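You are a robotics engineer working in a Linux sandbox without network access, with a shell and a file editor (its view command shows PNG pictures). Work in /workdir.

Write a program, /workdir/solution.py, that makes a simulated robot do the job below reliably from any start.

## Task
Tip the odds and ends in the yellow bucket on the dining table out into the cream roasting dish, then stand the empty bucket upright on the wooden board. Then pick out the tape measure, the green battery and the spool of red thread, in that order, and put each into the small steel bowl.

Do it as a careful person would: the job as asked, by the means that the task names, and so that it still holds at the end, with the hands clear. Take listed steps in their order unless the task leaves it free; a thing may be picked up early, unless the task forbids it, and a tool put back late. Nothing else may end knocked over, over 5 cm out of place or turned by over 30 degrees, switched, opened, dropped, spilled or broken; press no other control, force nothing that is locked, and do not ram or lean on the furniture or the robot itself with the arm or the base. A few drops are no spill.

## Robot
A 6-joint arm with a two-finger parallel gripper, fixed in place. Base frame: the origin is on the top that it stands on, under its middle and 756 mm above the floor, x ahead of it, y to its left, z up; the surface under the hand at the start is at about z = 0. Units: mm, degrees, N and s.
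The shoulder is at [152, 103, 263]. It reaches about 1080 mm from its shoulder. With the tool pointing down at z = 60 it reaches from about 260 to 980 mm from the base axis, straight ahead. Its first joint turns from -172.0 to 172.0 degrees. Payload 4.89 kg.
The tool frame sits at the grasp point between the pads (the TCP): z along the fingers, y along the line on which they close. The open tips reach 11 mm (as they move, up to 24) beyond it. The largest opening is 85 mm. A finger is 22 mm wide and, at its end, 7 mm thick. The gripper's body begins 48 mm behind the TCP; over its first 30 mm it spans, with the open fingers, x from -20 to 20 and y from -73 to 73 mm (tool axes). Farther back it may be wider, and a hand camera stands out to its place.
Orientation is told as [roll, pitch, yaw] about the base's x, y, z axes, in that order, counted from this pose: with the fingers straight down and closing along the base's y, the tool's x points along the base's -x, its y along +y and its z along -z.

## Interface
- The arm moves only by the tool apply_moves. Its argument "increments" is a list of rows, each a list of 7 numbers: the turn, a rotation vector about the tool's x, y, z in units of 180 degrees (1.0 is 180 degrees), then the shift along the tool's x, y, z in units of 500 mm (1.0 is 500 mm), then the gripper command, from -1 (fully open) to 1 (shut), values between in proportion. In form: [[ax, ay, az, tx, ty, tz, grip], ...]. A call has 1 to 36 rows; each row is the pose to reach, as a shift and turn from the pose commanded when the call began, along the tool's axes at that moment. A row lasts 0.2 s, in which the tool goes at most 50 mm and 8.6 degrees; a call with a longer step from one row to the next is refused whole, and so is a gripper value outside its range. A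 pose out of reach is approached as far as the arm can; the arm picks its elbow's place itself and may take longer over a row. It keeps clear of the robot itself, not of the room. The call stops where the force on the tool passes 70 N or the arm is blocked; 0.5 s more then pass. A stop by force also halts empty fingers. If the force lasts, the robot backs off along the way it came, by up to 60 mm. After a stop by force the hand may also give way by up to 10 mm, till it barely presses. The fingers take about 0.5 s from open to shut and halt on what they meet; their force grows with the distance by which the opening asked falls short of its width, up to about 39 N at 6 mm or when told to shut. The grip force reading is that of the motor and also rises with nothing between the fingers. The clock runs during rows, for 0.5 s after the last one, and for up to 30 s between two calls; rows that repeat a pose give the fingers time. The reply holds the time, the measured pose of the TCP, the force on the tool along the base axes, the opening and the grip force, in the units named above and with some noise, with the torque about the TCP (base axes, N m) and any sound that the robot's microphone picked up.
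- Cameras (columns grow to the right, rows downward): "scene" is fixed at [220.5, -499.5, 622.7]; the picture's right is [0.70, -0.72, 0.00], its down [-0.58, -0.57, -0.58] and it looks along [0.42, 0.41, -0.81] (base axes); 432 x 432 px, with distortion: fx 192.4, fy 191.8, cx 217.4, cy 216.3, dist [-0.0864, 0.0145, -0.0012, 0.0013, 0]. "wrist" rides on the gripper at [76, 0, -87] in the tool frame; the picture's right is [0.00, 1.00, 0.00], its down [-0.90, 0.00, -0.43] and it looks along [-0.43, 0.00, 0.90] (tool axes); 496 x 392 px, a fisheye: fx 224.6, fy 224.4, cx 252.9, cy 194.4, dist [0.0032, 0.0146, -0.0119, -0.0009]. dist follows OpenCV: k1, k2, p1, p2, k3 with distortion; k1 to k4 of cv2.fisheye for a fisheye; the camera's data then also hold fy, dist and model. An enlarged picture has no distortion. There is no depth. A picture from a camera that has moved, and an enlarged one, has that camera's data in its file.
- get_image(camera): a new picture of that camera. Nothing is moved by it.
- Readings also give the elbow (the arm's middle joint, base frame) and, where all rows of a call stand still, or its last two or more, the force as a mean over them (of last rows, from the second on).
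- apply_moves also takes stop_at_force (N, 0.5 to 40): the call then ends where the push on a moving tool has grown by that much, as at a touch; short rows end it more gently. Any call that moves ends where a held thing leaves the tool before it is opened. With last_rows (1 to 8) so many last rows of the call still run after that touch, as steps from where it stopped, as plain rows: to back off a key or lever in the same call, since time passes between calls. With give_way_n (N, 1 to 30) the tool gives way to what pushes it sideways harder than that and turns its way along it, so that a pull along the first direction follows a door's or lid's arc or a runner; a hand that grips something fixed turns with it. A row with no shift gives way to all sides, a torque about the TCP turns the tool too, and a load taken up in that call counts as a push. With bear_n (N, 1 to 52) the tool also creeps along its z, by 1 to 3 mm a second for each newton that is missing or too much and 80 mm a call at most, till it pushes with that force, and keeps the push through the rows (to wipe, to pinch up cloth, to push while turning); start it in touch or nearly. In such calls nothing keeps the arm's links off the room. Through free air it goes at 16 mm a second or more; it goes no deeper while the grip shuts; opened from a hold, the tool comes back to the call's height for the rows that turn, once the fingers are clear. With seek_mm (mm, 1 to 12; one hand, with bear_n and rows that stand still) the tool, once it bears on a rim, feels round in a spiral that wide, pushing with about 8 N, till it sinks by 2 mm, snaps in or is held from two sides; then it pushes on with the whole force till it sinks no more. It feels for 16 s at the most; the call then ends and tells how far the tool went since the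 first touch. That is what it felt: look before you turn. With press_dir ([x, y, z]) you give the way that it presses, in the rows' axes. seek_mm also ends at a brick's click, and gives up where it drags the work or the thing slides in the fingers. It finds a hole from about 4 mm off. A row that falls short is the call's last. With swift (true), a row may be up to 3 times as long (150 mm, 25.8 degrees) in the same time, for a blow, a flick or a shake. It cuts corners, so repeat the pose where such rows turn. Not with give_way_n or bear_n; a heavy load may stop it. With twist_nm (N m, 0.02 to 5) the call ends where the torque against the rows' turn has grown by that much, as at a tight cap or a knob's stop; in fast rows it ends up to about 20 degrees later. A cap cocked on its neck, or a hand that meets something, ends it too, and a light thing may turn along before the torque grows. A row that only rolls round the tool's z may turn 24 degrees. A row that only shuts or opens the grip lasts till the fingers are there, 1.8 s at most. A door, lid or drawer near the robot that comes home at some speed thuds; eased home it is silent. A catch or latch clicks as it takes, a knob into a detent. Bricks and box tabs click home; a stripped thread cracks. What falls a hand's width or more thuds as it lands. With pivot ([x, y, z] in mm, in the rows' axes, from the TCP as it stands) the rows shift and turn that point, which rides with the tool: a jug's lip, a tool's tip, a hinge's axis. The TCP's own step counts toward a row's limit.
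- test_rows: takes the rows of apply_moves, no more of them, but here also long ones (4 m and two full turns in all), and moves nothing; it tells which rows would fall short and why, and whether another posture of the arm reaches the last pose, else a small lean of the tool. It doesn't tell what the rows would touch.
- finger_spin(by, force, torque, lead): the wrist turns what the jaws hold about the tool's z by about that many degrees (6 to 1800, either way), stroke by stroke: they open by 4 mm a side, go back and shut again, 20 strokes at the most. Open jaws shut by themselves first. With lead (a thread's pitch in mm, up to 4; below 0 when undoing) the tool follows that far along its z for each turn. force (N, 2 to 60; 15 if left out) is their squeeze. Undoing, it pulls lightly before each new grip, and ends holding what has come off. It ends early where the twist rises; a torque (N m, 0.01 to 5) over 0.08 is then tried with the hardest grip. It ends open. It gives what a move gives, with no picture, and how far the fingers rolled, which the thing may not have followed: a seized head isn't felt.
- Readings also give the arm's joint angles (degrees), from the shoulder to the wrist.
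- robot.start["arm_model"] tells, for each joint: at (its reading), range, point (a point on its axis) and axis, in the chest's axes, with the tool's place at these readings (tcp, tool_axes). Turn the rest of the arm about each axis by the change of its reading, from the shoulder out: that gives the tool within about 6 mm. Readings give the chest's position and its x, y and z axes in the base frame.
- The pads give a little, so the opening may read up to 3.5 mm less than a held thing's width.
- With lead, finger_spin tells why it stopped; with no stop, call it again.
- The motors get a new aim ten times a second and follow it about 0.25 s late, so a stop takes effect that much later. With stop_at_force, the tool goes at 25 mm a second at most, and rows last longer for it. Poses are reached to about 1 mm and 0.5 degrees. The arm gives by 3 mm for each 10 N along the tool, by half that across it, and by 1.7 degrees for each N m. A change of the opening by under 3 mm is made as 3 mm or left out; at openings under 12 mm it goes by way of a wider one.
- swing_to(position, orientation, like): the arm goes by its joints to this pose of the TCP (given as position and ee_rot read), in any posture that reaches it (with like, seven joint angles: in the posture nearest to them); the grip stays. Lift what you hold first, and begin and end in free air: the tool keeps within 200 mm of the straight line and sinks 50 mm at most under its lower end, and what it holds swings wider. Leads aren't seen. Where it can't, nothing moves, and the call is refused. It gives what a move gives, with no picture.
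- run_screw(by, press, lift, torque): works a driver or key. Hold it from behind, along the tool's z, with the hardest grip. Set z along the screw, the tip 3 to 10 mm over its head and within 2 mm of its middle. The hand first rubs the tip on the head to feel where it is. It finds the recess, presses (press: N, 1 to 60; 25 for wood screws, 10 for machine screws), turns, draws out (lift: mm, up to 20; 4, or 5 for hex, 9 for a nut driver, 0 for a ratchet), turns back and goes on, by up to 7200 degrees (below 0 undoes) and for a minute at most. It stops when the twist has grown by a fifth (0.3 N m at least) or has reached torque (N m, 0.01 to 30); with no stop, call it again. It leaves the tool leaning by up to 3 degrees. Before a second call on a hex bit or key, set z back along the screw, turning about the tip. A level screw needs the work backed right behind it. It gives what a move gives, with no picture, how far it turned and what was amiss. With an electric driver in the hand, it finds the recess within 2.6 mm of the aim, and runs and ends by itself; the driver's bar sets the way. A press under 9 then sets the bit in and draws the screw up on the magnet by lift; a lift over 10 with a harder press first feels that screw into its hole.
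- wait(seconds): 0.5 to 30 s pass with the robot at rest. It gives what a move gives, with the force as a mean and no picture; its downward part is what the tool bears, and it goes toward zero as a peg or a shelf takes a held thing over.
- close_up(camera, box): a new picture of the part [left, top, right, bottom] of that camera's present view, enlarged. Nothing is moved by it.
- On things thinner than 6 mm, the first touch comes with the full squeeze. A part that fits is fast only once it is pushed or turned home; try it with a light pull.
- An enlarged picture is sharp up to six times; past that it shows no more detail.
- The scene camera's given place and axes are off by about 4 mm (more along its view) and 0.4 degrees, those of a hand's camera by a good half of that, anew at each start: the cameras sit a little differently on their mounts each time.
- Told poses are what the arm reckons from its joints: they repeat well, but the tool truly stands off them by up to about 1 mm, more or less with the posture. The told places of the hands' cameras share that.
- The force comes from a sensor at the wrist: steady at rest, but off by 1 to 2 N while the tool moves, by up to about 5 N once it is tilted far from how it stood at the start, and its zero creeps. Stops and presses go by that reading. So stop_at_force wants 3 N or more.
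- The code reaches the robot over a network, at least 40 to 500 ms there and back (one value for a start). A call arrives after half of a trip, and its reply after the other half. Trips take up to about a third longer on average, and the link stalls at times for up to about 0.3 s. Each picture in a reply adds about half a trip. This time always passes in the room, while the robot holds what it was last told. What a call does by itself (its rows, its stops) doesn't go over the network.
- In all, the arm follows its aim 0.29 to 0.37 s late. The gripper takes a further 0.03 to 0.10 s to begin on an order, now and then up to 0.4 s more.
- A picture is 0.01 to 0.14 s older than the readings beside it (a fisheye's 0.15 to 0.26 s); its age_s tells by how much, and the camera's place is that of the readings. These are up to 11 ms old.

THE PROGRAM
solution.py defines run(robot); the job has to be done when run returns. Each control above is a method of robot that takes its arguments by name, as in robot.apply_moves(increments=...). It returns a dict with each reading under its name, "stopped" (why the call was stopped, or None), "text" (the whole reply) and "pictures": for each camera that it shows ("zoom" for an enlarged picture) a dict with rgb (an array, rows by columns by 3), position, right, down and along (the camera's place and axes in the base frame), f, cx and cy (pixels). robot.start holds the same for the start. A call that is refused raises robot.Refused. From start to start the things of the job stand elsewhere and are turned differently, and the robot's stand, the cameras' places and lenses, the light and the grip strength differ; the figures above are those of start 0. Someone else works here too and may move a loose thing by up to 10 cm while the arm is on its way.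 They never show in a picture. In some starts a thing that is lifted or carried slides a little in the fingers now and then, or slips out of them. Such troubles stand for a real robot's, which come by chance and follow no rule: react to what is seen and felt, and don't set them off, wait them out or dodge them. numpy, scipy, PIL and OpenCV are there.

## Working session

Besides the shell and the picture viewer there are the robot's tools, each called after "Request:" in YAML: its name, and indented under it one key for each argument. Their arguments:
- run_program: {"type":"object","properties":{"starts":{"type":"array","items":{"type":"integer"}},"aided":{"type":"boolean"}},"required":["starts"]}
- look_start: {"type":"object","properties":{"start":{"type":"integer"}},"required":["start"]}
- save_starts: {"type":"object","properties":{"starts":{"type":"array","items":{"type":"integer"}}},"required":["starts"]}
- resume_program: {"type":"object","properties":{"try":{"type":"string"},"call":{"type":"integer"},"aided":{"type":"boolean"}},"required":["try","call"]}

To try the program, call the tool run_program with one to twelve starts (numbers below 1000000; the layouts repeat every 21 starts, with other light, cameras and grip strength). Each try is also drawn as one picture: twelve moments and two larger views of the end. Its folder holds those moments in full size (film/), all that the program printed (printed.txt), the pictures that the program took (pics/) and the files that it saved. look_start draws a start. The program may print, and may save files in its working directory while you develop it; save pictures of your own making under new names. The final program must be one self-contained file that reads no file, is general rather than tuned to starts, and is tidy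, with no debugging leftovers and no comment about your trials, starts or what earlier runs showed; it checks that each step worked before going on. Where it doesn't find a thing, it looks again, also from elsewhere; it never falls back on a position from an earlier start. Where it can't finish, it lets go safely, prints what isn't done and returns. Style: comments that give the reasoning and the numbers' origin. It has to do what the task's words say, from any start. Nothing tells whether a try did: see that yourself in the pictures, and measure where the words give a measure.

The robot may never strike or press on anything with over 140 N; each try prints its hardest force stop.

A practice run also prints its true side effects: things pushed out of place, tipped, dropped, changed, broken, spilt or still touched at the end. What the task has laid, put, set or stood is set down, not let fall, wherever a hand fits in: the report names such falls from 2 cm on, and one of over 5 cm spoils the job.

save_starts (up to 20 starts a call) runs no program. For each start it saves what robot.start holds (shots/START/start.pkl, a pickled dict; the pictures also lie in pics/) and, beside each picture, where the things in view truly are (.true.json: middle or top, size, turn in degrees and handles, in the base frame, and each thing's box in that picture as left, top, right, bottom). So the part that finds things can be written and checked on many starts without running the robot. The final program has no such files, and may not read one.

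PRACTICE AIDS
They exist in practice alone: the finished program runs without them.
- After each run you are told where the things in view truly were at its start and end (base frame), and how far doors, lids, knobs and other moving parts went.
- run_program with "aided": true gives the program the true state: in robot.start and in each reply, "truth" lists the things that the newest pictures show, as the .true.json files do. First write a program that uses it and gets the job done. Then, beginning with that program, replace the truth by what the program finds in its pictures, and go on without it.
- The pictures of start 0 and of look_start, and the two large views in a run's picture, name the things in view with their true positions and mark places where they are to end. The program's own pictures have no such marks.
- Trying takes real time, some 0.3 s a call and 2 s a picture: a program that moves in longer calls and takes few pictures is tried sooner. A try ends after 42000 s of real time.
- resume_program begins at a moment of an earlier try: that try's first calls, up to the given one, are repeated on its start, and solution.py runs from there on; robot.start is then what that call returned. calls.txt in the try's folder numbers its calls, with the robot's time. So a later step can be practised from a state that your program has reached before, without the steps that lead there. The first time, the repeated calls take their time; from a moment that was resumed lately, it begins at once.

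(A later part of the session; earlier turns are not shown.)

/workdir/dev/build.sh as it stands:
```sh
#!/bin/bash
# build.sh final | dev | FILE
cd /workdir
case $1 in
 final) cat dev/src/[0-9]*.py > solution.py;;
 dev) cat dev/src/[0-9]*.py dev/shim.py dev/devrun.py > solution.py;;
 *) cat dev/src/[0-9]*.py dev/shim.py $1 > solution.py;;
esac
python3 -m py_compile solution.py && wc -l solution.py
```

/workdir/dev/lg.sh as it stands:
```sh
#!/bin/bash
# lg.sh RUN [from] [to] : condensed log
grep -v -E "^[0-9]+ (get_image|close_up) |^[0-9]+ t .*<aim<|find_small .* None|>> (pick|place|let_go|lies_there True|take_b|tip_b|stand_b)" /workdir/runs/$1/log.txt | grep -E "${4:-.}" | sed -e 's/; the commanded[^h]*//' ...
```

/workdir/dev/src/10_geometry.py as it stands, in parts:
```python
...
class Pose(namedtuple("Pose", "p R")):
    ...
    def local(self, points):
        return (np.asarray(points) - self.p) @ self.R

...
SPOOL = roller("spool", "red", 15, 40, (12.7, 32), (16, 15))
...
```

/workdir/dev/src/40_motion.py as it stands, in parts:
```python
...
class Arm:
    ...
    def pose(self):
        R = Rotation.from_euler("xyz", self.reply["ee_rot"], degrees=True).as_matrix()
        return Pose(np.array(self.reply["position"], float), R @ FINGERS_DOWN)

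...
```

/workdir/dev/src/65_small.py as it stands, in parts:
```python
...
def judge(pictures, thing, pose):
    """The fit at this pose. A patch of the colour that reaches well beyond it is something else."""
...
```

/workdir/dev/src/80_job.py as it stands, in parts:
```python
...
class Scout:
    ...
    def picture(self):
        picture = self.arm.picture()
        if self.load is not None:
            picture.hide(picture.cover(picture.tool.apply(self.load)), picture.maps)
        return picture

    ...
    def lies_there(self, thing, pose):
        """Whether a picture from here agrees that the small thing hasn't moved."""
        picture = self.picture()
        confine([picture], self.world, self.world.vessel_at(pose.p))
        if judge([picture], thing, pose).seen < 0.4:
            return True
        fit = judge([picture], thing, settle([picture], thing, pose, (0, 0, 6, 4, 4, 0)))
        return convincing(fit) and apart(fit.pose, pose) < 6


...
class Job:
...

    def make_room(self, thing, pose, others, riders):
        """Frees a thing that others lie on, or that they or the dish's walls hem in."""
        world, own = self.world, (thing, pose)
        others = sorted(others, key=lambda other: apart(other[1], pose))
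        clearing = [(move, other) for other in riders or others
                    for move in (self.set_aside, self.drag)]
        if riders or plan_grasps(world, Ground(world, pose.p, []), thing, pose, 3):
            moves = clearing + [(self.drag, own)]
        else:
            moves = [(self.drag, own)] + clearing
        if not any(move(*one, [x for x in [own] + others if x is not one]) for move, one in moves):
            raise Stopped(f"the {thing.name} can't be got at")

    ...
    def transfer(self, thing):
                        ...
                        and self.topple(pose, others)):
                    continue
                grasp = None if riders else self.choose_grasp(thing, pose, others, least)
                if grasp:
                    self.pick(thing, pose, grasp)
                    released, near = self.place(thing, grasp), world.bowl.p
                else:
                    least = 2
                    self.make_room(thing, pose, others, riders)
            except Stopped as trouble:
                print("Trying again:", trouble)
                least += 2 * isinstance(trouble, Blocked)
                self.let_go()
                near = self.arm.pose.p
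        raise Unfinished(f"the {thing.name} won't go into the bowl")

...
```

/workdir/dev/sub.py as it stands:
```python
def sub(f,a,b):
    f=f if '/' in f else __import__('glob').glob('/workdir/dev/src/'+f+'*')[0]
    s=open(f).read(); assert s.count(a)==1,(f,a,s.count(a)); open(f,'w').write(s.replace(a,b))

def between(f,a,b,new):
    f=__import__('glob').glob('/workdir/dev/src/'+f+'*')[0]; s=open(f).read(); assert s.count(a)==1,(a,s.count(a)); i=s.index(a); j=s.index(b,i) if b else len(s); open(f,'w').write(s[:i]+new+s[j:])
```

Request:
run_program:
  starts: [3000,3001,3002,3003,3004,3005,3006,3007,3008,3009,3010,3011]
  aided: true

```text
start 3000: the program ran to its end; ended at 432 s after 194 calls; force stops 0; side effects: none; picture: runs/020_start3000/film.png
truly, at the start (base frame, mm): bucket middle [340.0, -297.0, 133.0], turned -45.0 degrees; roasting dish middle [672.0, -466.0, 30.0], turned 67.0 degrees; bread board middle [559.0, -35.0, 8.0], turned 45.0 degrees; tape measure middle [368.0, -269.0, 37.0], turned -45.0 degrees; prep bowl middle [928.0, -118.0, 30.0], turned 136.0 degrees; battery middle [290.0, -289.0, 11.0], turned -45.0 degrees; spool of thread middle [340.0, -353.0, 24.0], turned -45.0 degrees; bucket handle middle [246.0, -391.0, 238.0], turned to 93.0 degrees (shut 93.0, open -93.0)
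truly, at the end (base frame, mm): bucket middle [555.0, -46.0, 149.0], turned -39.0 degrees; roasting dish middle [672.0, -466.0, 30.0], turned 67.0 degrees; bread board middle [559.0, -35.0, 8.0], turned 45.0 degrees; tape measure middle [925.0, -117.0, 27.0], turned -70.0 degrees; prep bowl middle [930.0, -117.0, 30.0], turned 137.0 degrees; battery middle [915.0, -90.0, 52.0], turned -96.0 degrees; spool of thread middle [966.0, -106.0, 55.0], turned 94.0 degrees; bucket handle middle [472.0, -149.0, 254.0], turned to 93.0 degrees (shut 93.0, open -93.0)
truly, parts that move: bucket handle turns from 93 (shut) to -93 (open) degrees: 93 at the start, 69.7 to 93 on the way, 93 at the end
Trying again: the spool may have been moved
Done.

start 3001: the program ran to its end; ended at 368 s after 185 calls; force stops 0; side effects: none; picture: runs/020_start3001/film.png
truly, at the start (base frame, mm): bucket middle [304.0, -332.0, 133.0], turned -45.0 degrees; roasting dish middle [587.0, -587.0, 30.0], turned -45.0 degrees; bread board middle [523.0, -71.0, 8.0], turned 45.0 degrees; tape measure middle [332.0, -304.0, 37.0], turned -45.0 degrees; prep bowl middle [752.0, -289.0, 30.0], turned -99.0 degrees; battery middle [255.0, -325.0, 11.0], turned -45.0 degrees; spool of thread middle [304.0, -389.0, 24.0], turned -45.0 degrees; bucket handle middle [210.0, -426.0, 238.0], turned to 93.0 degrees (shut 93.0, open -93.0)
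truly, at the end (base frame, mm): bucket middle [516.0, -62.0, 149.0], turned 74.0 degrees; roasting dish middle [587.0, -587.0, 30.0], turned -45.0 degrees; bread board middle [523.0, -71.0, 8.0], turned 45.0 degrees; tape measure middle [753.0, -286.0, 28.0], turned 155.0 degrees; prep bowl middle [754.0, -293.0, 30.0], turned -98.0 degrees; battery middle [786.0, -304.0, 44.0], turned 86.0 degrees; spool of thread middle [752.0, -295.0, 59.0], turned -15.0 degrees; bucket handle middle [643.0, -98.0, 254.0], turned to 93.0 degrees (shut 93.0, open -93.0)
truly, parts that move: bucket handle turns from 93 (shut) to -93 (open) degrees: 93 at the start, 66.1 to 93 on the way, 93 at the end
Done.

start 3002: the program ran to its end; ended at 429 s after 227 calls; force stops 0; side effects: none; picture: runs/020_start3002/film.png
truly, at the start (base frame, mm): bucket middle [340.0, -297.0, 133.0], turned -45.0 degrees; roasting dish middle [638.0, -476.0, 30.0], turned 51.0 degrees; bread board middle [559.0, -35.0, 8.0], turned 45.0 degrees; tape measure middle [368.0, -269.0, 37.0], turned -45.0 degrees; prep bowl middle [931.0, -309.0, 30.0], turned 116.0 degrees; battery middle [290.0, -289.0, 11.0], turned -45.0 degrees; spool of thread middle [340.0, -353.0, 24.0], turned -45.0 degrees; bucket handle middle [246.0, -391.0, 238.0], turned to 93.0 degrees (shut 93.0, open -93.0)
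truly, at the end (base frame, mm): bucket middle [556.0, -37.0, 149.0], turned -48.0 degrees; roasting dish middle [638.0, -476.0, 30.0], turned 51.0 degrees; bread board middle [559.0, -35.0, 8.0], turned 45.0 degrees; tape measure middle [925.0, -310.0, 27.0], turned -111.0 degrees; prep bowl middle [929.0, -309.0, 30.0], turned 116.0 degrees; battery middle [886.0, -294.0, 39.0], turned 152.0 degrees; spool of thread middle [966.0, -322.0, 56.0], turned 34.0 degrees; bucket handle middle [457.0, -126.0, 254.0], turned to 93.0 degrees (shut 93.0, open -93.0)
truly, parts that move: bucket handle turns from 93 (shut) to -93 (open) degrees: 93 at the start, 70.5 to 93 on the way, 93 at the end
Trying again: the spool may have been moved
Done.

start 3003: the program ran to its end; ended at 407 s after 201 calls; force stops 0; side effects: none; picture: runs/020_start3003/film.png
truly, at the start (base frame, mm): bucket middle [304.0, -332.0, 133.0], turned -45.0 degrees; roasting dish middle [642.0, -495.0, 30.0], turned 29.0 degrees; bread board middle [523.0, -71.0, 8.0], turned 45.0 degrees; tape measure middle [332.0, -304.0, 37.0], turned -45.0 degrees; prep bowl middle [893.0, -133.0, 30.0], turned 13.0 degrees; battery middle [255.0, -325.0, 11.0], turned -45.0 degrees; spool of thread middle [304.0, -389.0, 24.0], turned -45.0 degrees; bucket handle middle [210.0, -426.0, 238.0], turned to 93.0 degrees (shut 93.0, open -93.0)
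truly, at the end (base frame, mm): bucket middle [525.0, -65.0, 149.0], turned 29.0 degrees; roasting dish middle [642.0, -495.0, 30.0], turned 29.0 degrees; bread board middle [523.0, -71.0, 8.0], turned 45.0 degrees; tape measure middle [889.0, -140.0, 27.0], turned -38.0 degrees; prep bowl middle [893.0, -136.0, 30.0], turned 13.0 degrees; battery middle [925.0, -163.0, 29.0], turned 138.0 degrees; spool of thread middle [916.0, -103.0, 44.0], turned -129.0 degrees; bucket handle middle [589.0, -181.0, 254.0], turned to 93.0 degrees (shut 93.0, open -93.0)
truly, parts that move: bucket handle turns from 93 (shut) to -93 (open) degrees: 93 at the start, 59.4 to 93 on the way, 93 at the end
Trying again: stopped in row 7: the held thing left the tool; the commanded pose is now the measured one
Done.

start 3004: the program ran to its end; ended at 387 s after 197 calls; force stops 0; side effects: none; picture: runs/020_start3004/film.png
truly, at the start (base frame, mm): bucket middle [340.0, -297.0, 133.0], turned -45.0 degrees; roasting dish middle [706.0, -469.0, 30.0], turned -134.0 degrees; bread board middle [559.0, -35.0, 8.0], turned 45.0 degrees; tape measure middle [368.0, -269.0, 37.0], turned -45.0 degrees; prep bowl middle [1030.0, -232.0, 30.0], turned 114.0 degrees; battery middle [290.0, -289.0, 11.0], turned -45.0 degrees; spool of thread middle [340.0, -353.0, 24.0], turned -45.0 degrees; table candle middle [332.0, 163.0, 185.0], turned -45.0 degrees; table candle middle [544.0, 375.0, 185.0], turned -45.0 degrees; orange middle [768.0, 138.0, 34.0]; orange middle [752.0, 203.0, 35.0]; orange middle [840.0, 112.0, 38.0]; fruit bowl middle [799.0, 163.0, 31.0], turned -45.0 degrees; candlestick middle [332.0, 163.0, 65.0], turned -45.0 degrees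; orange middle [841.0, 222.0, 37.0]
truly, at the end (base frame, mm): bucket middle [574.0, -27.0, 149.0], turned 34.0 degrees; roasting dish middle [706.0, -469.0, 30.0], turned -134.0 degrees; bread board middle [559.0, -35.0, 8.0], turned 45.0 degrees; tape measure middle [1034.0, -233.0, 29.0], turned -82.0 degrees; prep bowl middle [1028.0, -233.0, 30.0], turned 114.0 degrees; battery middle [1035.0, -217.0, 51.0], turned -163.0 degrees; spool of thread middle [988.0, -244.0, 43.0], turned 5.0 degrees; bucket handle middle [648.0, -137.0, 254.0], turned to 93.0 degrees (shut 93.0, open -93.0)
truly, parts that move: bucket handle turns from 93 (shut) to -93 (open) degrees: 93 at the start, 67.4 to 93 on the way, 93 at the end
Done.

start 3005: the program ran to its end; ended at 405 s after 199 calls; force stops 0; side effects: none; picture: runs/020_start3005/film.png
truly, at the start (base frame, mm): bucket middle [269.0, -297.0, 133.0], turned -45.0 degrees; roasting dish middle [552.0, -551.0, 30.0], turned -45.0 degrees; bread board middle [488.0, -35.0, 8.0], turned 45.0 degrees; tape measure middle [297.0, -269.0, 37.0], turned -45.0 degrees; prep bowl middle [766.0, -187.0, 30.0], turned -111.0 degrees; battery middle [220.0, -289.0, 11.0], turned -45.0 degrees; spool of thread middle [269.0, -353.0, 24.0], turned -45.0 degrees
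truly, at the end (base frame, mm): bucket middle [478.0, -46.0, 149.0], turned -15.0 degrees; roasting dish middle [552.0, -551.0, 30.0], turned -45.0 degrees; bread board middle [488.0, -35.0, 8.0], turned 45.0 degrees; tape measure middle [767.0, -185.0, 26.0], turned 145.0 degrees; prep bowl middle [764.0, -188.0, 30.0], turned -111.0 degrees; battery middle [810.0, -189.0, 37.0], turned -172.0 degrees; spool of thread middle [737.0, -221.0, 42.0], turned 67.0 degrees; bucket handle middle [445.0, -174.0, 254.0], turned to 93.0 degrees (shut 93.0, open -93.0)
truly, parts that move: bucket handle turns from 93 (shut) to -93 (open) degrees: 93 at the start, 73 to 93 on the way, 93 at the end
Done.

start 3006: the program ran to its end; ended at 387 s after 199 calls; force stops 0; side effects: none; picture: runs/020_start3006/film.png
truly, at the start (base frame, mm): bucket middle [670.0, -450.0, 133.0], turned 90.0 degrees; roasting dish middle [487.0, 80.0, 30.0], turned -80.0 degrees; bread board middle [330.0, -480.0, 8.0], turned 180.0 degrees; tape measure middle [630.0, -450.0, 37.0], turned 90.0 degrees; prep bowl middle [347.0, -181.0, 30.0], turned -152.0 degrees; battery middle [699.0, -490.0, 11.0], turned 90.0 degrees; spool of thread middle [710.0, -410.0, 24.0], turned 90.0 degrees; table candle middle [350.0, -780.0, 185.0], turned 90.0 degrees; table candle middle [50.0, -780.0, 185.0], turned 90.0 degrees; orange middle [59.0, -454.0, 34.0]; orange middle [25.0, -511.0, 35.0]; orange middle [27.0, -385.0, 38.0]; fruit bowl middle [20.0, -450.0, 31.0], turned 90.0 degrees; orange middle [-52.0, -462.0, 37.0]
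truly, at the end (base frame, mm): bucket middle [335.0, -474.0, 149.0], turned 112.0 degrees; roasting dish middle [487.0, 79.0, 30.0], turned -80.0 degrees; tape measure middle [343.0, -190.0, 27.0], turned -33.0 degrees; prep bowl middle [345.0, -186.0, 30.0], turned -152.0 degrees; battery middle [300.0, -189.0, 34.0], turned -173.0 degrees; spool of thread middle [370.0, -153.0, 44.0], turned 114.0 degrees; bucket handle middle [458.0, -425.0, 254.0], turned to 93.0 degrees (shut 93.0, open -93.0); table candle middle [350.0, -780.0, 185.0], turned 90.0 degrees
truly, parts that move: bucket handle turns from 93 (shut) to -93 (open) degrees: 93 at the start, 67.6 to 93 on the way, 93 at the end
Done.

start 3007: the program ran to its end; ended at 367 s after 181 calls; force stops 0; side effects: none; picture: runs/020_start3007/film.png
truly, at the start (base frame, mm): bucket middle [304.0, -262.0, 133.0], turned -45.0 degrees; roasting dish middle [702.0, -459.0, 30.0], turned -140.0 degrees; bread board middle [523.0, 0.0, 8.0], turned 45.0 degrees; tape measure middle [332.0, -233.0, 37.0], turned -45.0 degrees; prep bowl middle [896.0, -309.0, 30.0], turned 179.0 degrees; battery middle [255.0, -254.0, 11.0], turned -45.0 degrees; spool of thread middle [304.0, -318.0, 24.0], turned -45.0 degrees; bucket handle middle [210.0, -355.0, 238.0], turned to 93.0 degrees (shut 93.0, open -93.0)
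truly, at the end (base frame, mm): bucket middle [518.0, -6.0, 149.0], turned -34.0 degrees; roasting dish middle [702.0, -458.0, 30.0], turned -140.0 degrees; bread board middle [523.0, 0.0, 8.0], turned 45.0 degrees; tape measure middle [901.0, -315.0, 27.0], turned -173.0 degrees; prep bowl middle [897.0, -311.0, 30.0], turned 179.0 degrees; battery middle [857.0, -315.0, 26.0], turned 21.0 degrees; spool of thread middle [893.0, -269.0, 43.0], turned -87.0 degrees; bucket handle middle [444.0, -117.0, 254.0], turned to 93.0 degrees (shut 93.0, open -93.0)
truly, parts that move: bucket handle turns from 93 (shut) to -93 (open) degrees: 93 at the start, 65.6 to 93 on the way, 93 at the end
Done.

start 3008: the program ran to its end; ended at 461 s after 232 calls; force stops 0; side effects: none; picture: runs/020_start3008/film.png
truly, at the start (base frame, mm): bucket middle [304.0, -332.0, 133.0], turned -45.0 degrees; roasting dish middle [587.0, -587.0, 30.0], turned -45.0 degrees; bread board middle [523.0, -71.0, 8.0], turned 45.0 degrees; tape measure middle [332.0, -304.0, 37.0], turned -45.0 degrees; prep bowl middle [839.0, -304.0, 30.0], turned 53.0 degrees; battery middle [255.0, -325.0, 11.0], turned -45.0 degrees; spool of thread middle [304.0, -389.0, 24.0], turned -45.0 degrees; bucket handle middle [210.0, -426.0, 238.0], turned to 93.0 degrees (shut 93.0, open -93.0); table candle middle [297.0, 127.0, 185.0], turned -45.0 degrees
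truly, at the end (base frame, mm): bucket middle [522.0, -76.0, 149.0], turned 72.0 degrees; roasting dish middle [587.0, -587.0, 30.0], turned -45.0 degrees; bread board middle [523.0, -71.0, 8.0], turned 45.0 degrees; tape measure middle [835.0, -302.0, 27.0], turned -114.0 degrees; prep bowl middle [839.0, -304.0, 30.0], turned 53.0 degrees; battery middle [799.0, -280.0, 39.0], turned 166.0 degrees; spool of thread middle [874.0, -319.0, 48.0], turned -58.0 degrees; bucket handle middle [648.0, -117.0, 254.0], turned to 93.0 degrees (shut 93.0, open -93.0)
truly, parts that move: bucket handle turns from 93 (shut) to -93 (open) degrees: 93 at the start, 65.8 to 93 on the way, 93 at the end
Trying again: the spool may have been moved
Done.

start 3009: the program ran to its end; ended at 470 s after 244 calls; force stops 0; side effects: none; picture: runs/020_start3009/film.png
truly, at the start (base frame, mm): bucket middle [304.0, -262.0, 133.0], turned -45.0 degrees; roasting dish middle [644.0, -467.0, 30.0], turned 72.0 degrees; bread board middle [523.0, 0.0, 8.0], turned 45.0 degrees; tape measure middle [332.0, -233.0, 37.0], turned -45.0 degrees; prep bowl middle [890.0, -257.0, 30.0], turned -145.0 degrees; battery middle [255.0, -254.0, 11.0], turned -45.0 degrees; spool of thread middle [304.0, -318.0, 24.0], turned -45.0 degrees; table candle middle [297.0, 198.0, 185.0], turned -45.0 degrees
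truly, at the end (base frame, mm): bucket middle [524.0, -9.0, 149.0], turned -49.0 degrees; roasting dish middle [644.0, -467.0, 30.0], turned 72.0 degrees; bread board middle [523.0, 0.0, 8.0], turned 45.0 degrees; tape measure middle [888.0, -260.0, 27.0], turned -20.0 degrees; prep bowl middle [890.0, -256.0, 30.0], turned -146.0 degrees; battery middle [849.0, -244.0, 30.0], turned 167.0 degrees; spool of thread middle [903.0, -217.0, 46.0], turned -109.0 degrees; bucket handle middle [425.0, -97.0, 254.0], turned to 93.0 degrees (shut 93.0, open -93.0)
truly, parts that move: bucket handle turns from 93 (shut) to -93 (open) degrees: 93 at the start, 72.5 to 93 on the way, 93 at the end
Trying again: the bucket has slid in the fingers
Done.

start 3010: the program ran to its end; ended at 454 s after 230 calls; force stops 0; side effects: none; picture: runs/020_start3010/film.png
truly, at the start (base frame, mm): bucket middle [304.0, -332.0, 133.0], turned -45.0 degrees; roasting dish middle [620.0, -503.0, 30.0], turned -118.0 degrees; bread board middle [523.0, -71.0, 8.0], turned 45.0 degrees; tape measure middle [332.0, -304.0, 37.0], turned -45.0 degrees; prep bowl middle [918.0, -236.0, 30.0], turned 107.0 degrees; battery middle [255.0, -325.0, 11.0], turned -45.0 degrees; spool of thread middle [304.0, -389.0, 24.0], turned -45.0 degrees; bucket handle middle [210.0, -426.0, 238.0], turned to 93.0 degrees (shut 93.0, open -93.0)
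truly, at the end (base frame, mm): bucket middle [525.0, -75.0, 149.0], turned 10.0 degrees; roasting dish middle [620.0, -503.0, 30.0], turned -118.0 degrees; bread board middle [523.0, -71.0, 8.0], turned 45.0 degrees; tape measure middle [913.0, -230.0, 27.0], turned -138.0 degrees; prep bowl middle [915.0, -233.0, 30.0], turned 108.0 degrees; battery middle [925.0, -189.0, 37.0], turned -101.0 degrees; spool of thread middle [944.0, -260.0, 49.0], turned -13.0 degrees; bucket handle middle [548.0, -206.0, 254.0], turned to 93.0 degrees (shut 93.0, open -93.0)
truly, parts that move: bucket handle turns from 93 (shut) to -93 (open) degrees: 93 at the start, 72.8 to 93 on the way, 93 at the end
Trying again: the spool may have been moved
Done.

start 3011: the program ran to its end; ended at 356 s after 185 calls; force stops 0; side effects: none; picture: runs/020_start3011/film.png
truly, at the start (base frame, mm): bucket middle [304.0, -262.0, 133.0], turned -45.0 degrees; roasting dish middle [646.0, -539.0, 30.0], turned -137.0 degrees; bread board middle [523.0, 0.0, 8.0], turned 45.0 degrees; tape measure middle [332.0, -233.0, 37.0], turned -45.0 degrees; prep bowl middle [820.0, -310.0, 30.0], turned 155.0 degrees; battery middle [255.0, -254.0, 11.0], turned -45.0 degrees; spool of thread middle [304.0, -318.0, 24.0], turned -45.0 degrees; bucket handle middle [210.0, -355.0, 238.0], turned to 93.0 degrees (shut 93.0, open -93.0)
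truly, at the end (base frame, mm): bucket middle [521.0, -1.0, 149.0], turned -46.0 degrees; roasting dish middle [646.0, -539.0, 30.0], turned -137.0 degrees; bread board middle [523.0, 0.0, 8.0], turned 45.0 degrees; tape measure middle [820.0, -311.0, 26.0], turned -23.0 degrees; prep bowl middle [822.0, -307.0, 30.0], turned 155.0 degrees; battery middle [810.0, -352.0, 39.0], turned -105.0 degrees; spool of thread middle [839.0, -269.0, 42.0], turned -115.0 degrees; bucket handle middle [425.0, -93.0, 254.0], turned to 93.0 degrees (shut 93.0, open -93.0)
truly, parts that move: bucket handle turns from 93 (shut) to -93 (open) degrees: 93 at the start, 67.1 to 93 on the way, 93 at the end
Done.
```

```bash
cd /workdir; for s in 3000 3002 3008 3010 3003; do echo == $s; dev/lg.sh 020_start$s 1 '$' "locate|choose|!!|drag |topple |set_aside " | grep -v "look_at\|aim" | grep -B2 -A2 '!!' | cut -c1-170; done; echo; dev/lg.sh 020_start3001 1 '$' 'locate|choose|release cost|feel<place' | tail -12 | cut -c1-200; grep -c ">> \(topple\|set_aside\|drag\)" runs/020*/log.txt | tr '\n' ' '; grep -h ">> \(topple\|set_aside\|drag\)" runs/020*/log.txt | cut -c1-22 | sort | uniq -c
```

```text
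== 3000
  >> locate ['spool [574, -426, 25] yaw 23 tilt 0 err [-1, -1, 0]']
  >> choose_grasp ('cost 12 open 46 width 30 lean 36 z 36.9', [-0.0, 0.0, 15.0])
  !! pick Stopped('the spool may have been moved')
  >> locate ['spool [574, -426, 25] yaw 22 tilt 0 err [-1, -1, 0]']
  >> choose_grasp ('cost 12 open 46 width 30 lean 36 z 36.9', [-0.0, 0.0, 15.0])
== 3002
  >> locate ['spool [528, -410, 25] yaw -26 tilt 0 err [2, -1, 0]']
  >> choose_grasp ('cost 14 open 46 width 30 lean 36 z 34.6', [4.0, 0.0, 15.0])
  !! pick Stopped('the spool may have been moved')
  >> locate ['spool [528, -409, 25] yaw 28 tilt 0 err [2, 0, 0]']
  >> choose_grasp ('cost 15 open 46 width 30 lean 36 z 41.0', [0.0, 0.0, 20.0])
== 3008
  >> locate ['spool [627, -451, 25] yaw -36 tilt 0 err [2, 2, 0]']
  >> choose_grasp ('cost 23 open 38 width 30 lean 36 z 38.6', [4.0, 0.0, 20.0])
  !! pick Stopped('the spool may have been moved')
  >> locate ['spool [627, -451, 25] yaw -35 tilt 0 err [2, 2, 0]']
  >> choose_grasp ('cost 23 open 38 width 30 lean 36 z 38.6', [4.0, 0.0, 20.0])
== 3010
  >> locate ['spool [485, -489, 25] yaw 35 tilt 0 err [-1, 0, 0]']
  >> choose_grasp ('cost 15 open 46 width 30 lean 36 z 41.0', [-0.0, 0.0, 20.0])
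  !! pick Stopped('the spool may have been moved')
  >> locate ['spool [485, -489, 25] yaw 35 tilt 0 err [-1, 0, 0]']
  >> choose_grasp ('cost 17 open 42 width 30 lean 36 z 34.6', [4.0, 0.0, 15.0])
== 3003
  >> locate ['tape measure [608, -474, 21] yaw 44 tilt 0 err [1, 1, 0]', 'battery [656, -489, 12] yaw -53 tilt 90 err [-1, 1, 0]', 'spool [595, -576, 20] yaw 40 tilt 90 e
  >> choose_grasp ('cost 5 open 85 width 70 lean 0 z 28.5', [12.0, 0.0, 7.0])
  !! pick Stopped('stopped in row 7: the held thing left the toolhe measured one')
  >> locate ['tape measure [611, -475, 21] yaw 46 tilt 0 err [0, -1, 0]', 'battery [656, -491, 12] yaw -54 tilt 90 err [-1, -1, 0]', 'spool [595, -577, 20] yaw 44 tilt 90
  >> choose_grasp ('cost 5 open 85 width 70 lean 0 z 28.5', [12.0, -0.0, 7.0])

  >> locate ['battery [548, -522, 23] yaw 10 tilt 62 err [1, 7, -3]', 'spool [564, -489, 20] yaw 135 tilt 90 err [1, 3, 0]']
  >> choose_grasp ('cost 17 open 22 width 14 lean 8 z 39.3', [4.0, 0.0, 17.0])
  release cost 51 tcp z 68.3 lean 0 thing r 33 z 51 tilt 70 room 51
132 t 264.1 feel<place rows 12 p [786.4, -302.6, 92.9] F [-0.5, -0.3, -0.4] gap 13.4 35.7
134 t 268.3 feel<place rows 15 p [786.7, -302.7, 65.7] F [-1.8, 1.1, 0.0] gap 13.4 36.0
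  >> locate ['battery [779, -298, 48] yaw 108 tilt 107 err [-7, 6, 4]', 'tape measure [756, -282, 27] yaw -132 tilt 0 err [4, 4, -1]']
  >> locate ['spool [563, -492, 20] yaw -45 tilt 90 err [-1, 1, 0]']
  >> choose_grasp ('cost 7 open 56 width 40 lean 0 z 33.7', [4.0, 0.0, 14.0])
  release cost 104 tcp z 68.3 lean 0 thing r 33 z 55 tilt 90 room 29
168 t 337.0 feel<place rows 12 p [726.7, -281.1, 93.8] F [-0.2, -0.8, -0.7] gap 40.0 35.4
170 t 340.1 feel<place rows 16 p [726.9, -281.3, 79.9] F [0.2, 0.0, -0.4] gap 40.0 35.9 STOP stopped in row 10: TOUCH
  >> locate ['spool [752, -292, 59] yaw 177 tilt 87 err [0, 3, 0]', 'tape measure [731, -271, 47] yaw 62 tilt 111 err [-22, 15, 19]', 'battery [780, -299, 49] yaw -134 tilt 111 err [-6, 5, 5]']
runs/020_start3000/log.txt:0 runs/020_start3001/log.txt:0 runs/020_start3002/log.txt:2 runs/020_start3003/log.txt:0 runs/020_start3004/log.txt:0 runs/020_start3005/log.txt:1 runs/020_start3006/log.txt:1 runs/020_start3007/log.txt:0 runs/020_start3008/log.txt:0 runs/020_start3009/log.txt:3 runs/020_start3010/log.txt:0 runs/020_start3011/log.txt:0       1   >> drag False cpu 0.
      1   >> drag True cpu 0.7
      1   >> drag True cpu 0.8
      1   >> drag True cpu 1.0
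      2   >> set_aside True cp
      1   >> topple True cpu 0
```

```bash
cd /workdir; for s in 3002 3009 3005 3006; do echo == $s; dev/lg.sh 020_start$s 1 '$' ">> locate|>> choose|!!|>> drag|>> topple|>> set_aside" | cut -c1-200 | head -11; done; grep -h -A3 "set_fingers<take_bucket" runs/020_start3009/log.txt runs/019_start103/log.txt | cut -c1-150;  grep -h "carry" runs/020_start3009/log.txt | cut -c1-150 | head
```

```text
== 3002
  >> locate ['tape measure [619, -402, 40] yaw 90 tilt 90 err [1, -2, 1]', 'battery [634, -460, 12] yaw 28 tilt 90 err [2, -1, 0]', 'spool [527, -409, 25] yaw 46 tilt 0 err [1, 0, 0]']
  >> topple True
  >> locate ['tape measure [657, -433, 21] yaw 114 tilt 0 err [0, 0, 0]']
  >> choose_grasp ('cost 9 open 85 width 70 lean 0 z 33.5', [12.0, 0.0, 12.0])
  >> locate ['tape measure [926, -311, 33] yaw 74 tilt 13 err [2, -2, 5]']
  >> locate ['battery [547, -511, 12] yaw 32 tilt 90 err [1, 0, 0]', 'spool [528, -410, 26] yaw -28 tilt 2 err [2, -1, 1]']
  >> choose_grasp None
  >> drag True
  >> locate ['battery [542, -512, 12] yaw 45 tilt 90 err [2, 0, 0]', 'spool [528, -409, 25] yaw -23 tilt 0 err [2, 0, 0]']
  >> choose_grasp ('cost 37 open 57 width 49 lean 8 z 29.5', [8.0, 0.0, 19.0])
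  >> locate ['battery [889, -293, 39] yaw -36 tilt 84 err [3, 1, 0]', 'tape measure [927, -309, 27] yaw 69 tilt 0 err [2, 1, 0]']
== 3009
  !! tip_bucket Stopped('the bucket has slid in the fingers')
  >> locate ['tape measure [574, -431, 21] yaw 89 tilt 0 err [1, 1, 0]', 'battery [563, -345, 15] yaw 83 tilt 96 err [0, 0, 3]', 'spool [569, -375, 27] yaw -11 tilt 66 err [0, 0, 7]']
  >> choose_grasp ('cost 6 open 82 width 66 lean 0 z 29.5', [-0.0, 0.0, 8.0])
  >> locate ['tape measure [888, -261, 32] yaw 63 tilt 12 err [0, -1, 5]']
  >> locate ['battery [563, -345, 12] yaw 78 tilt 90 err [0, 0, 0]', 'spool [568, -384, 20] yaw -95 tilt 90 err [0, 0, 0]']
  >> choose_grasp None
  >> drag False
  >> set_aside True
  >> locate ['battery [564, -345, 12] yaw 69 tilt 90 err [1, 0, 0]']
  >> choose_grasp None
  >> drag True
== 3005
  >> locate ['tape measure [581, -509, 21] yaw -91 tilt 0 err [0, -1, 0]', 'battery [554, -520, 42] yaw -52 tilt 93 err [5, 2, -2]', 'spool [656, -565, 20] yaw 131 tilt 90 err [0, 0, 0]']
  >> set_aside True
  >> locate ['tape measure [579, -510, 21] yaw -94 tilt 0 err [-2, -2, 0]', 'battery [488, -588, 46] yaw 147 tilt 99 err [19, -10, 34]', 'spool [656, -565, 20] yaw 132 tilt 90 err [0, 0, 0]']
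  >> choose_grasp ('cost 6 open 83 width 66 lean 0 z 29.5', [0.0, 0.0, 8.0])
  >> locate ['tape measure [770, -181, 27] yaw -135 tilt 0 err [3, 4, 1]']
  >> locate ['battery [469, -578, 12] yaw 132 tilt 90 err [0, 0, 0]']
  >> choose_grasp ('cost 7 open 65 width 49 lean 0 z 27.8', [0.0, 0.0, 16.0])
  >> locate ['battery [809, -186, 39] yaw 15 tilt 103 err [-1, 3, 2]', 'tape measure [770, -184, 27] yaw -40 tilt 0 err [3, 1, 1]']
  >> locate ['spool [657, -565, 20] yaw 133 tilt 90 err [1, 0, 0]']
  >> choose_grasp ('cost 9 open 56 width 40 lean 0 z 33.7', [-8.0, 0.0, 14.0])
  >> locate ['spool [742, -220, 47] yaw -26 tilt 92 err [5, 1, 5]', 'tape measure [772, -183, 27] yaw 53 tilt 0 err [5, 2, 1]', 'battery [810, -186, 38] yaw -7 tilt 82 err [0, 3, 1]']
== 3006
  >> locate ['tape measure [462, 17, 21] yaw 179 tilt 0 err [1, 0, 0]', 'battery [379, -13, 12] yaw 25 tilt 90 err [1, 1, 0]']
  >> choose_grasp ('cost 7 open 85 width 70 lean 0 z 28.5', [-12.0, -0.0, 7.0])
  >> locate ['tape measure [342, -191, 27] yaw 132 tilt 0 err [0, -1, 0]']
  >> locate ['battery [379, -14, 12] yaw 24 tilt 90 err [1, 0, 0]']
  >> choose_grasp ('cost 35 open 22 width 14 lean 8 z 33.8', [4.0, 0.0, 22.0])
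  >> locate ['battery [301, -187, 35] yaw 4 tilt 91 err [1, 2, 1]', 'tape measure [342, -191, 27] yaw 128 tilt 0 err [-1, -1, 0]']
  >> locate ['spool [632, 39, 20] yaw 9 tilt 90 err [1, 0, 0]']
  >> choose_grasp None
  >> drag True
  >> locate ['spool [621, 58, 20] yaw 10 tilt 90 err [1, 0, 0]']
  >> choose_grasp ('cost 8 open 56 width 40 lean 0 z 35.7', [-4.0, 0.0, 16.0])
31 t 48.5 set_fingers<take_bucket<g<see_to_bucket rows 3 p [327.2, -130.2, 221.9] F [-0.1, -2.4, 0.7] gap 14.0 43.5
33 t 53.0 follow<carry<take_bucket<g<see_to_bucket rows 18 p [306.7, -245.2, 401.4] F [-0.2, -0.9, -7.3] gap 6.7 42.3
  >> take_bucket  cpu 2.0
35 t 59.7 follow<carry<tip_bucket<g<see_to_bucket rows 26 p [515.0, -424.2, 403.4] F [-0.1, 0.2, -6.3] gap 6.7 43.1
--
62 t 108.3 set_fingers<take_bucket<g<see_to_bucket rows 3 p [331.2, -128.0, 221.6] F [1.3, -2.5, 0.5] gap 14.8 43.8
64 t 112.7 follow<carry<take_bucket<g<see_to_bucket rows 18 p [296.4, -239.3, 401.6] F [-0.2, -1.0, -7.1] gap 14.8 44.2
  >> take_bucket  cpu 2.3
66 t 119.3 follow<carry<tip_bucket<g<see_to_bucket rows 24 p [516.7, -424.5, 404.8] F [-0.1, 0.3, -6.8] gap 14.3 44.4
--
31 t 60.7 set_fingers<take_bucket<g<see_to_bucket rows 3 p [437.1, -316.3, 220.7] F [0.0, 1.1, 0.2] gap 14.1 41.2
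33 t 65.8 follow<carry<take_bucket<g<see_to_bucket rows 18 p [321.8, -331.7, 403.0] F [-0.3, 1.0, -8.5] gap 7.0 39.7
  >> take_bucket  cpu 2.6
35 t 71.6 follow<carry<tip_bucket<g<see_to_bucket rows 17 p [481.8, -401.9, 402.7] F [-0.5, 1.4, -6.6] gap 7.0 40.1
--
65 t 134.4 set_fingers<take_bucket<g<see_to_bucket rows 3 p [404.8, -183.9, 221.6] F [0.1, -1.5, 0.5] gap 14.7 41.1
67 t 139.6 follow<carry<take_bucket<g<see_to_bucket rows 18 p [378.7, -295.5, 401.9] F [0.4, 0.2, -9.3] gap 14.7 40.7
  >> take_bucket  cpu 3.6
69 t 146.8 follow<carry<tip_bucket<g<see_to_bucket rows 24 p [526.1, -380.9, 402.0] F [-0.6, 1.8, -8.0] gap 14.7 40.7
33 t 53.0 follow<carry<take_bucket<g<see_to_bucket rows 18 p [306.7, -245.2, 401.4] F [-0.2, -0.9, -7.3] gap 6.7 42.3
35 t 59.7 follow<carry<tip_bucket<g<see_to_bucket rows 26 p [515.0, -424.2, 403.4] F [-0.1, 0.2, -6.3] gap 6.7 43.1
64 t 112.7 follow<carry<take_bucket<g<see_to_bucket rows 18 p [296.4, -239.3, 401.6] F [-0.2, -1.0, -7.1] gap 14.8 44.2
66 t 119.3 follow<carry<tip_bucket<g<see_to_bucket rows 24 p [516.7, -424.5, 404.8] F [-0.1, 0.3, -6.8] gap 14.3 44.4
69 t 124.8 follow<carry<tilt<pour<tip_bucket<g<see_to_bucket rows 17 p [822.2, -524.2, 388.7] F [-0.8, -0.5, -6.5] gap 14.0 43.4
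71 t 129.4 follow<carry<tilt<pour<tip_bucket<g<see_to_bucket rows 19 p [738.3, -495.0, 358.3] F [-1.2, -0.9, -6.2] gap 14.3 43.4
73 t 134.0 follow<carry<tilt<pour<tip_bucket<g<see_to_bucket rows 19 p [629.7, -459.9, 345.0] F [-1.5, -1.6, -4.2] gap 14.3 43.9 heard: thud
76 t 143.0 follow<carry<tilt<pour<tip_bucket<g<see_to_bucket rows 27 p [515.2, -422.5, 402.2] F [0.5, 0.3, -3.7] gap 14.0 43.9
78 t 150.8 follow<carry<stand_bucket<g<see_to_bucket rows 25 p [512.8, -34.6, 338.9] F [0.5, -0.3, -4.4] gap 14.0 43.0
81 t 154.8 follow<carry<stand_bucket<g<see_to_bucket rows 15 p [557.4, 129.2, 291.5] F [1.0, -0.2, -4.6] gap 14.0 43.9
```

```bash
cd /workdir; cat > dev/e.py <<'EOF'
exec(open('dev/sub.py').read())
sub('80','''    def make_room(self, thing, pose, others, riders):
        """Frees a thing that others lie on, or that they or the dish's walls hem in."""
''','''    def make_room(self, thing, pose, others, riders, attempt):
        """Frees a thing that others lie on, or that they or the dish's walls hem in.

        It isn't the others' turn to be picked up, so that is left till dragging has failed.
        """
''')
sub('80','''        clearing = [(move, other) for other in riders or others
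                    for move in (self.set_aside, self.drag)]
''','''        means = (self.drag, self.set_aside) if attempt < 5 else (self.set_aside, self.drag)
        clearing = [(move, other) for other in riders or others for move in means]
''')
sub('80','''self.make_room(thing, pose, others, riders)''','''self.make_room(thing, pose, others, riders, attempt)''')
sub('80','''        if judge([picture], thing, pose).seen < 0.4:
            return True
''','''        # Within 25 degrees of the spool's axis its flange hides the thread, so nothing can be told.
        eye = pose.local(picture.place)
        end_on = thing is SPOOL and abs(eye[2]) > 0.9 * np.linalg.norm(eye)
        if end_on or judge([picture], thing, pose).seen < 0.4:
            return True
''')
EOF
python3 dev/e.py; cat dev/devrun.py > dev/resume.py; cat >> dev/resume.py <<'EOF'
_ji = Job.__init__
def _ji2(s, r): _ji(s, r); s.tipped = True
Job.__init__ = _ji2
EOF
dev/build.sh dev/resume.py; for s in 3005 3009; do grep -n -B3 -m1 "go<pick<set_aside" runs/020_start$s/log.txt | cut -c1-120;  grep -E "^[0-9]+ " runs/020_start$s/log.txt | grep -B4 -m1 "go<pick<set_aside" | cut -c1-100; done; head -3 runs/020_start3005/calls.txt; grep -h "" runs/017_start14/log.txt | grep -m2 ">> locate" | cut -c1-200
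cat > dev/t2.py <<'EOF'
exec(open('/workdir/dev/load.py').read())
import re
for d in ('020_start3000','020_start3002','020_start3008','020_start3010','018_start20','019_start103','019_start2007'):
    for p in sorted(glob.glob('runs/%s/p*.pkl'%d)):
        o=pickle.load(open(p,'rb'))
        if 'lies_there' in o['who']:
            c=np.array(o['truth']['spool of thread']['centre']); e=np.array(o['data']['position'])-c
            last=(p,round(e[2]/np.linalg.norm(e),2))
    print(last)
EOF
python3 dev/t2.py
```

```text
2270 solution.py
1 0.2 s test_rows
2 2.3 s apply_moves
3 2.5 s test_rows
  >> locate ['tape measure [632, -417, 21] yaw 25 tilt 0 err [4, -1, 0]', 'spool [612, -437, 51] yaw 8 tilt 93 err [0, 0, -1]'] cpu 2.1
  >> locate ['tape measure [636, -454, 25] yaw -161 tilt 170 err [3, -1, 4]', 'battery [548, -503, 12] yaw 28 tilt 90 err [-1, 0, 0]', 'spool [623, -478, 53] yaw 10 tilt 94 err [0, 0, 1]'] cpu 3.7
('runs/020_start3000/p151.pkl', np.float64(0.97))
('runs/020_start3002/p185.pkl', np.float64(0.96))
('runs/020_start3008/p152.pkl', np.float64(0.97))
('runs/020_start3010/p150.pkl', np.float64(0.97))
('runs/018_start20/p150.pkl', np.float64(0.97))
('runs/019_start103/p205.pkl', np.float64(0.53))
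('runs/019_start2007/p157.pkl', np.float64(0.54))
```

```bash
cd /workdir; for d in 020_start3005 020_start3009 017_start14; do grep -E "^[0-9]+ .*withdraw<stand_bucket" runs/$d/log.txt | tail -1 | cut -c1-80; done
```

```text
61 t 129.5 follow<shift<withdraw<stand_bucket<g<see_to_bucket rows 10 p [423.5, 
86 t 164.1 follow<shift<withdraw<stand_bucket<g<see_to_bucket rows 10 p [561.5, 
61 t 115.2 follow<shift<withdraw<stand_bucket<g<see_to_bucket rows 10 p [558.9, 
```

Request:
resume_program:
  try: "020_start3005"
  call: 61
  aided: true

```text
start 3005: the program ran to its end; ended at 130 s after 0 calls; force stops 0; side effects: none; picture: runs/021_start3005/film.png
truly, at the start (base frame, mm): bucket middle [269.0, -297.0, 133.0], turned -45.0 degrees; roasting dish middle [552.0, -551.0, 30.0], turned -45.0 degrees; bread board middle [488.0, -35.0, 8.0], turned 45.0 degrees; tape measure middle [297.0, -269.0, 37.0], turned -45.0 degrees; prep bowl middle [766.0, -187.0, 30.0], turned -111.0 degrees; battery middle [220.0, -289.0, 11.0], turned -45.0 degrees; spool of thread middle [269.0, -353.0, 24.0], turned -45.0 degrees
truly, at the end (base frame, mm): bucket middle [478.0, -46.0, 149.0], turned -15.0 degrees; roasting dish middle [552.0, -551.0, 30.0], turned -45.0 degrees; bread board middle [488.0, -35.0, 8.0], turned 45.0 degrees; tape measure middle [581.0, -508.0, 21.0], turned 98.0 degrees; prep bowl middle [766.0, -187.0, 30.0], turned -111.0 degrees; battery middle [549.0, -522.0, 44.0], turned 131.0 degrees; spool of thread middle [656.0, -565.0, 20.0], turned -46.0 degrees; table candle middle [262.0, 163.0, 185.0], turned -45.0 degrees; bucket handle middle [445.0, -174.0, 254.0], turned to 93.0 degrees (shut 93.0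, open -93.0); table candle middle [474.0, 375.0, 185.0], turned -45.0 degrees; candlestick middle [262.0, 163.0, 65.0], turned -45.0 degrees; orange middle [697.0, 138.0, 34.0]; orange middle [681.0, 203.0, 35.0]; candlestick middle [474.0, 375.0, 65.0], turned -45.0 degrees; fruit bowl middle [728.0, 163.0, 31.0], turned -45.0 degrees
truly, parts that move: bucket handle turns from 93 (shut) to -93 (open) degrees: 93 at the start, 73 to 93 on the way, 93 at the end
Traceback (most recent call last):
  File "solution.py", line 2265, in run
    try: _run(_Spy(robot))
         ~~~~^^^^^^^^^^^^^
  File "solution.py", line 2182, in run
    job = Job(robot)
  File "solution.py", line 2269, in _ji2
    def _ji2(s, r): _ji(s, r); s.tipped = True
                    ~~~^^^^^^
  File "solution.py", line 1849, in __init__
    self.arm, self.world = Arm(robot), World()
                           ~~~^^^^^^^
  File "solution.py", line 1126, in __init__
    self.lens = Picture(robot.start["pictures"]["wrist"], self.pose, self.gap)
                        ~~~~~~~~~~~~~~~~~~~~~~~^^^^^^^^^
KeyError: 'wrist'
```

Request:
resume_program:
  try: "020_start3009"
  call: 86
  aided: true

```text
start 3009: the program ran to its end; ended at 164 s after 0 calls; force stops 0; side effects: none; picture: runs/022_start3009/film.png
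truly, at the start (base frame, mm): bucket middle [304.0, -262.0, 133.0], turned -45.0 degrees; roasting dish middle [644.0, -467.0, 30.0], turned 72.0 degrees; bread board middle [523.0, 0.0, 8.0], turned 45.0 degrees; tape measure middle [332.0, -233.0, 37.0], turned -45.0 degrees; prep bowl middle [890.0, -257.0, 30.0], turned -145.0 degrees; battery middle [255.0, -254.0, 11.0], turned -45.0 degrees; spool of thread middle [304.0, -318.0, 24.0], turned -45.0 degrees; table candle middle [297.0, 198.0, 185.0], turned -45.0 degrees
truly, at the end (base frame, mm): bucket middle [524.0, -9.0, 149.0], turned -49.0 degrees; roasting dish middle [644.0, -467.0, 30.0], turned 72.0 degrees; bread board middle [523.0, 0.0, 8.0], turned 45.0 degrees; tape measure middle [573.0, -432.0, 21.0], turned -94.0 degrees; prep bowl middle [890.0, -257.0, 30.0], turned -145.0 degrees; battery middle [563.0, -345.0, 12.0], turned 69.0 degrees; spool of thread middle [570.0, -371.0, 20.0], turned -95.0 degrees; bucket handle middle [425.0, -97.0, 254.0], turned to 93.0 degrees (shut 93.0, open -93.0); table candle middle [297.0, 198.0, 185.0], turned -45.0 degrees; table candle middle [509.0, 410.0, 185.0], turned -45.0 degrees; orange middle [733.0, 174.0, 34.0]; orange middle [717.0, 238.0, 35.0]; fruit bowl middle [764.0, 198.0, 31.0], turned -45.0 degrees; orange middle [805.0, 147.0, 38.0]; orange middle [806.0, 257.0, 37.0]; candlestick middle [297.0, 198.0, 65.0], turned -45.0 degrees
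truly, parts that move: bucket handle turns from 93 (shut) to -93 (open) degrees: 93 at the start, 72.5 to 93 on the way, 93 at the end
Traceback (most recent call last):
  File "solution.py", line 2265, in run
    try: _run(_Spy(robot))
         ~~~~^^^^^^^^^^^^^
  File "solution.py", line 2182, in run
    job = Job(robot)
  File "solution.py", line 2269, in _ji2
    def _ji2(s, r): _ji(s, r); s.tipped = True
                    ~~~^^^^^^
  File "solution.py", line 1849, in __init__
    self.arm, self.world = Arm(robot), World()
                           ~~~^^^^^^^
  File "solution.py", line 1126, in __init__
    self.lens = Picture(robot.start["pictures"]["wrist"], self.pose, self.gap)
                        ~~~~~~~~~~~~~~~~~~~~~~~^^^^^^^^^
KeyError: 'wrist'
```

Request:
resume_program:
  try: "017_start14"
  call: 61
  aided: true

```text
start 14: the program ran to its end; ended at 115 s after 0 calls; force stops 0; side effects: none; picture: runs/023_start14/film.png
truly, at the start (base frame, mm): bucket middle [304.0, -262.0, 133.0], turned -45.0 degrees; roasting dish middle [637.0, -478.0, 30.0], turned -152.0 degrees; bread board middle [523.0, 0.0, 8.0], turned 45.0 degrees; tape measure middle [332.0, -233.0, 37.0], turned -45.0 degrees; prep bowl middle [973.0, -125.0, 30.0], turned -67.0 degrees; battery middle [255.0, -254.0, 11.0], turned -45.0 degrees; spool of thread middle [304.0, -318.0, 24.0], turned -45.0 degrees; orange middle [733.0, 174.0, 34.0]
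truly, at the end (base frame, mm): bucket middle [511.0, -2.0, 149.0], turned -54.0 degrees; roasting dish middle [637.0, -478.0, 30.0], turned -152.0 degrees; bread board middle [523.0, 0.0, 8.0], turned 45.0 degrees; tape measure middle [628.0, -416.0, 21.0], turned -151.0 degrees; prep bowl middle [973.0, -125.0, 30.0], turned -67.0 degrees; battery middle [549.0, -503.0, 12.0], turned -153.0 degrees; spool of thread middle [612.0, -437.0, 52.0], turned 11.0 degrees; bucket handle middle [404.0, -79.0, 254.0], turned to 93.0 degrees (shut 93.0, open -93.0); table candle middle [297.0, 198.0, 185.0], turned -45.0 degrees; table candle middle [509.0, 410.0, 185.0], turned -45.0 degrees; orange middle [733.0, 174.0, 34.0]; orange middle [717.0, 238.0, 35.0]; fruit bowl middle [764.0, 198.0, 31.0], turned -45.0 degrees; orange middle [805.0, 147.0, 38.0]; orange middle [806.0, 257.0, 37.0]; candlestick middle [297.0, 198.0, 65.0], turned -45.0 degrees
truly, parts that move: bucket handle turns from 93 (shut) to -93 (open) degrees: 93 at the start, 69.2 to 93 on the way, 93 at the end
Traceback (most recent call last):
  File "solution.py", line 2265, in run
    try: _run(_Spy(robot))
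         ~~~~^^^^^^^^^^^^^
  File "solution.py", line 2182, in run
    job = Job(robot)
  File "solution.py", line 2269, in _ji2
    def _ji2(s, r): _ji(s, r); s.tipped = True
                    ~~~^^^^^^
  File "solution.py", line 1849, in __init__
    self.arm, self.world = Arm(robot), World()
                           ~~~^^^^^^^
  File "solution.py", line 1126, in __init__
    self.lens = Picture(robot.start["pictures"]["wrist"], self.pose, self.gap)
                        ~~~~~~~~~~~~~~~~~~~~~~~^^^^^^^^^
KeyError: 'wrist'
```

```bash
cd /workdir; cat dev/devrun.py > dev/resume.py; cat >> dev/resume.py <<'EOF'
_ji = Job.__init__
def _ji2(s, r):
    r.start = {**r.start, 'pictures': r.get_image(camera='wrist')['pictures']}
    _ji(s, r); s.tipped = True
Job.__init__ = _ji2
EOF
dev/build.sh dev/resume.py
```

```text
2272 solution.py
```

Request:
resume_program:
  try: "020_start3005"
  call: 61
  aided: true

```text
start 3005: the program ran to its end; ended at 196 s after 44 calls; force stops 0; side effects: none; picture: runs/024_start3005/film.png
truly, at the start (base frame, mm): bucket middle [269.0, -297.0, 133.0], turned -45.0 degrees; roasting dish middle [552.0, -551.0, 30.0], turned -45.0 degrees; bread board middle [488.0, -35.0, 8.0], turned 45.0 degrees; tape measure middle [297.0, -269.0, 37.0], turned -45.0 degrees; prep bowl middle [766.0, -187.0, 30.0], turned -111.0 degrees; battery middle [220.0, -289.0, 11.0], turned -45.0 degrees; spool of thread middle [269.0, -353.0, 24.0], turned -45.0 degrees
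truly, at the end (base frame, mm): bucket middle [478.0, -46.0, 149.0], turned -15.0 degrees; roasting dish middle [552.0, -551.0, 30.0], turned -45.0 degrees; bread board middle [488.0, -35.0, 8.0], turned 45.0 degrees; tape measure middle [581.0, -508.0, 21.0], turned 98.0 degrees; prep bowl middle [766.0, -187.0, 30.0], turned -111.0 degrees; battery middle [549.0, -522.0, 44.0], turned 131.0 degrees; spool of thread middle [656.0, -565.0, 20.0], turned -46.0 degrees
truly, parts that move: bucket handle turns from 93 (shut) to -93 (open) degrees: 93 at the start, 93 to 93 on the way, 93 at the end
Stopped, as can't find the bucket or the board. Not done: finding the things; tipping the bucket out and standing it on the board; putting the tape measure into the bowl; putting the battery into the bowl; putting the spool into the bowl; checking that all three are still in the bowl; checking that the bucket still stands on the board
```

Request:
resume_program:
  try: "020_start3009"
  call: 86
  aided: true

```text
start 3009: the program ran to its end; ended at 224 s after 44 calls; force stops 0; side effects: none; picture: runs/025_start3009/film.png
truly, at the start (base frame, mm): bucket middle [304.0, -262.0, 133.0], turned -45.0 degrees; roasting dish middle [644.0, -467.0, 30.0], turned 72.0 degrees; bread board middle [523.0, 0.0, 8.0], turned 45.0 degrees; tape measure middle [332.0, -233.0, 37.0], turned -45.0 degrees; prep bowl middle [890.0, -257.0, 30.0], turned -145.0 degrees; battery middle [255.0, -254.0, 11.0], turned -45.0 degrees; spool of thread middle [304.0, -318.0, 24.0], turned -45.0 degrees; table candle middle [297.0, 198.0, 185.0], turned -45.0 degrees
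truly, at the end (base frame, mm): bucket middle [524.0, -9.0, 149.0], turned -49.0 degrees; roasting dish middle [644.0, -467.0, 30.0], turned 72.0 degrees; bread board middle [523.0, 0.0, 8.0], turned 45.0 degrees; tape measure middle [573.0, -432.0, 21.0], turned -94.0 degrees; prep bowl middle [890.0, -257.0, 30.0], turned -145.0 degrees; battery middle [563.0, -345.0, 12.0], turned 69.0 degrees; spool of thread middle [567.0, -376.0, 20.0], turned -96.0 degrees
truly, parts that move: bucket handle turns from 93 (shut) to -93 (open) degrees: 93 at the start, 93 to 93 on the way, 93 at the end
Stopped, as can't find the bucket or the board. Not done: finding the things; tipping the bucket out and standing it on the board; putting the tape measure into the bowl; putting the battery into the bowl; putting the spool into the bowl; checking that all three are still in the bowl; checking that the bucket still stands on the board
```

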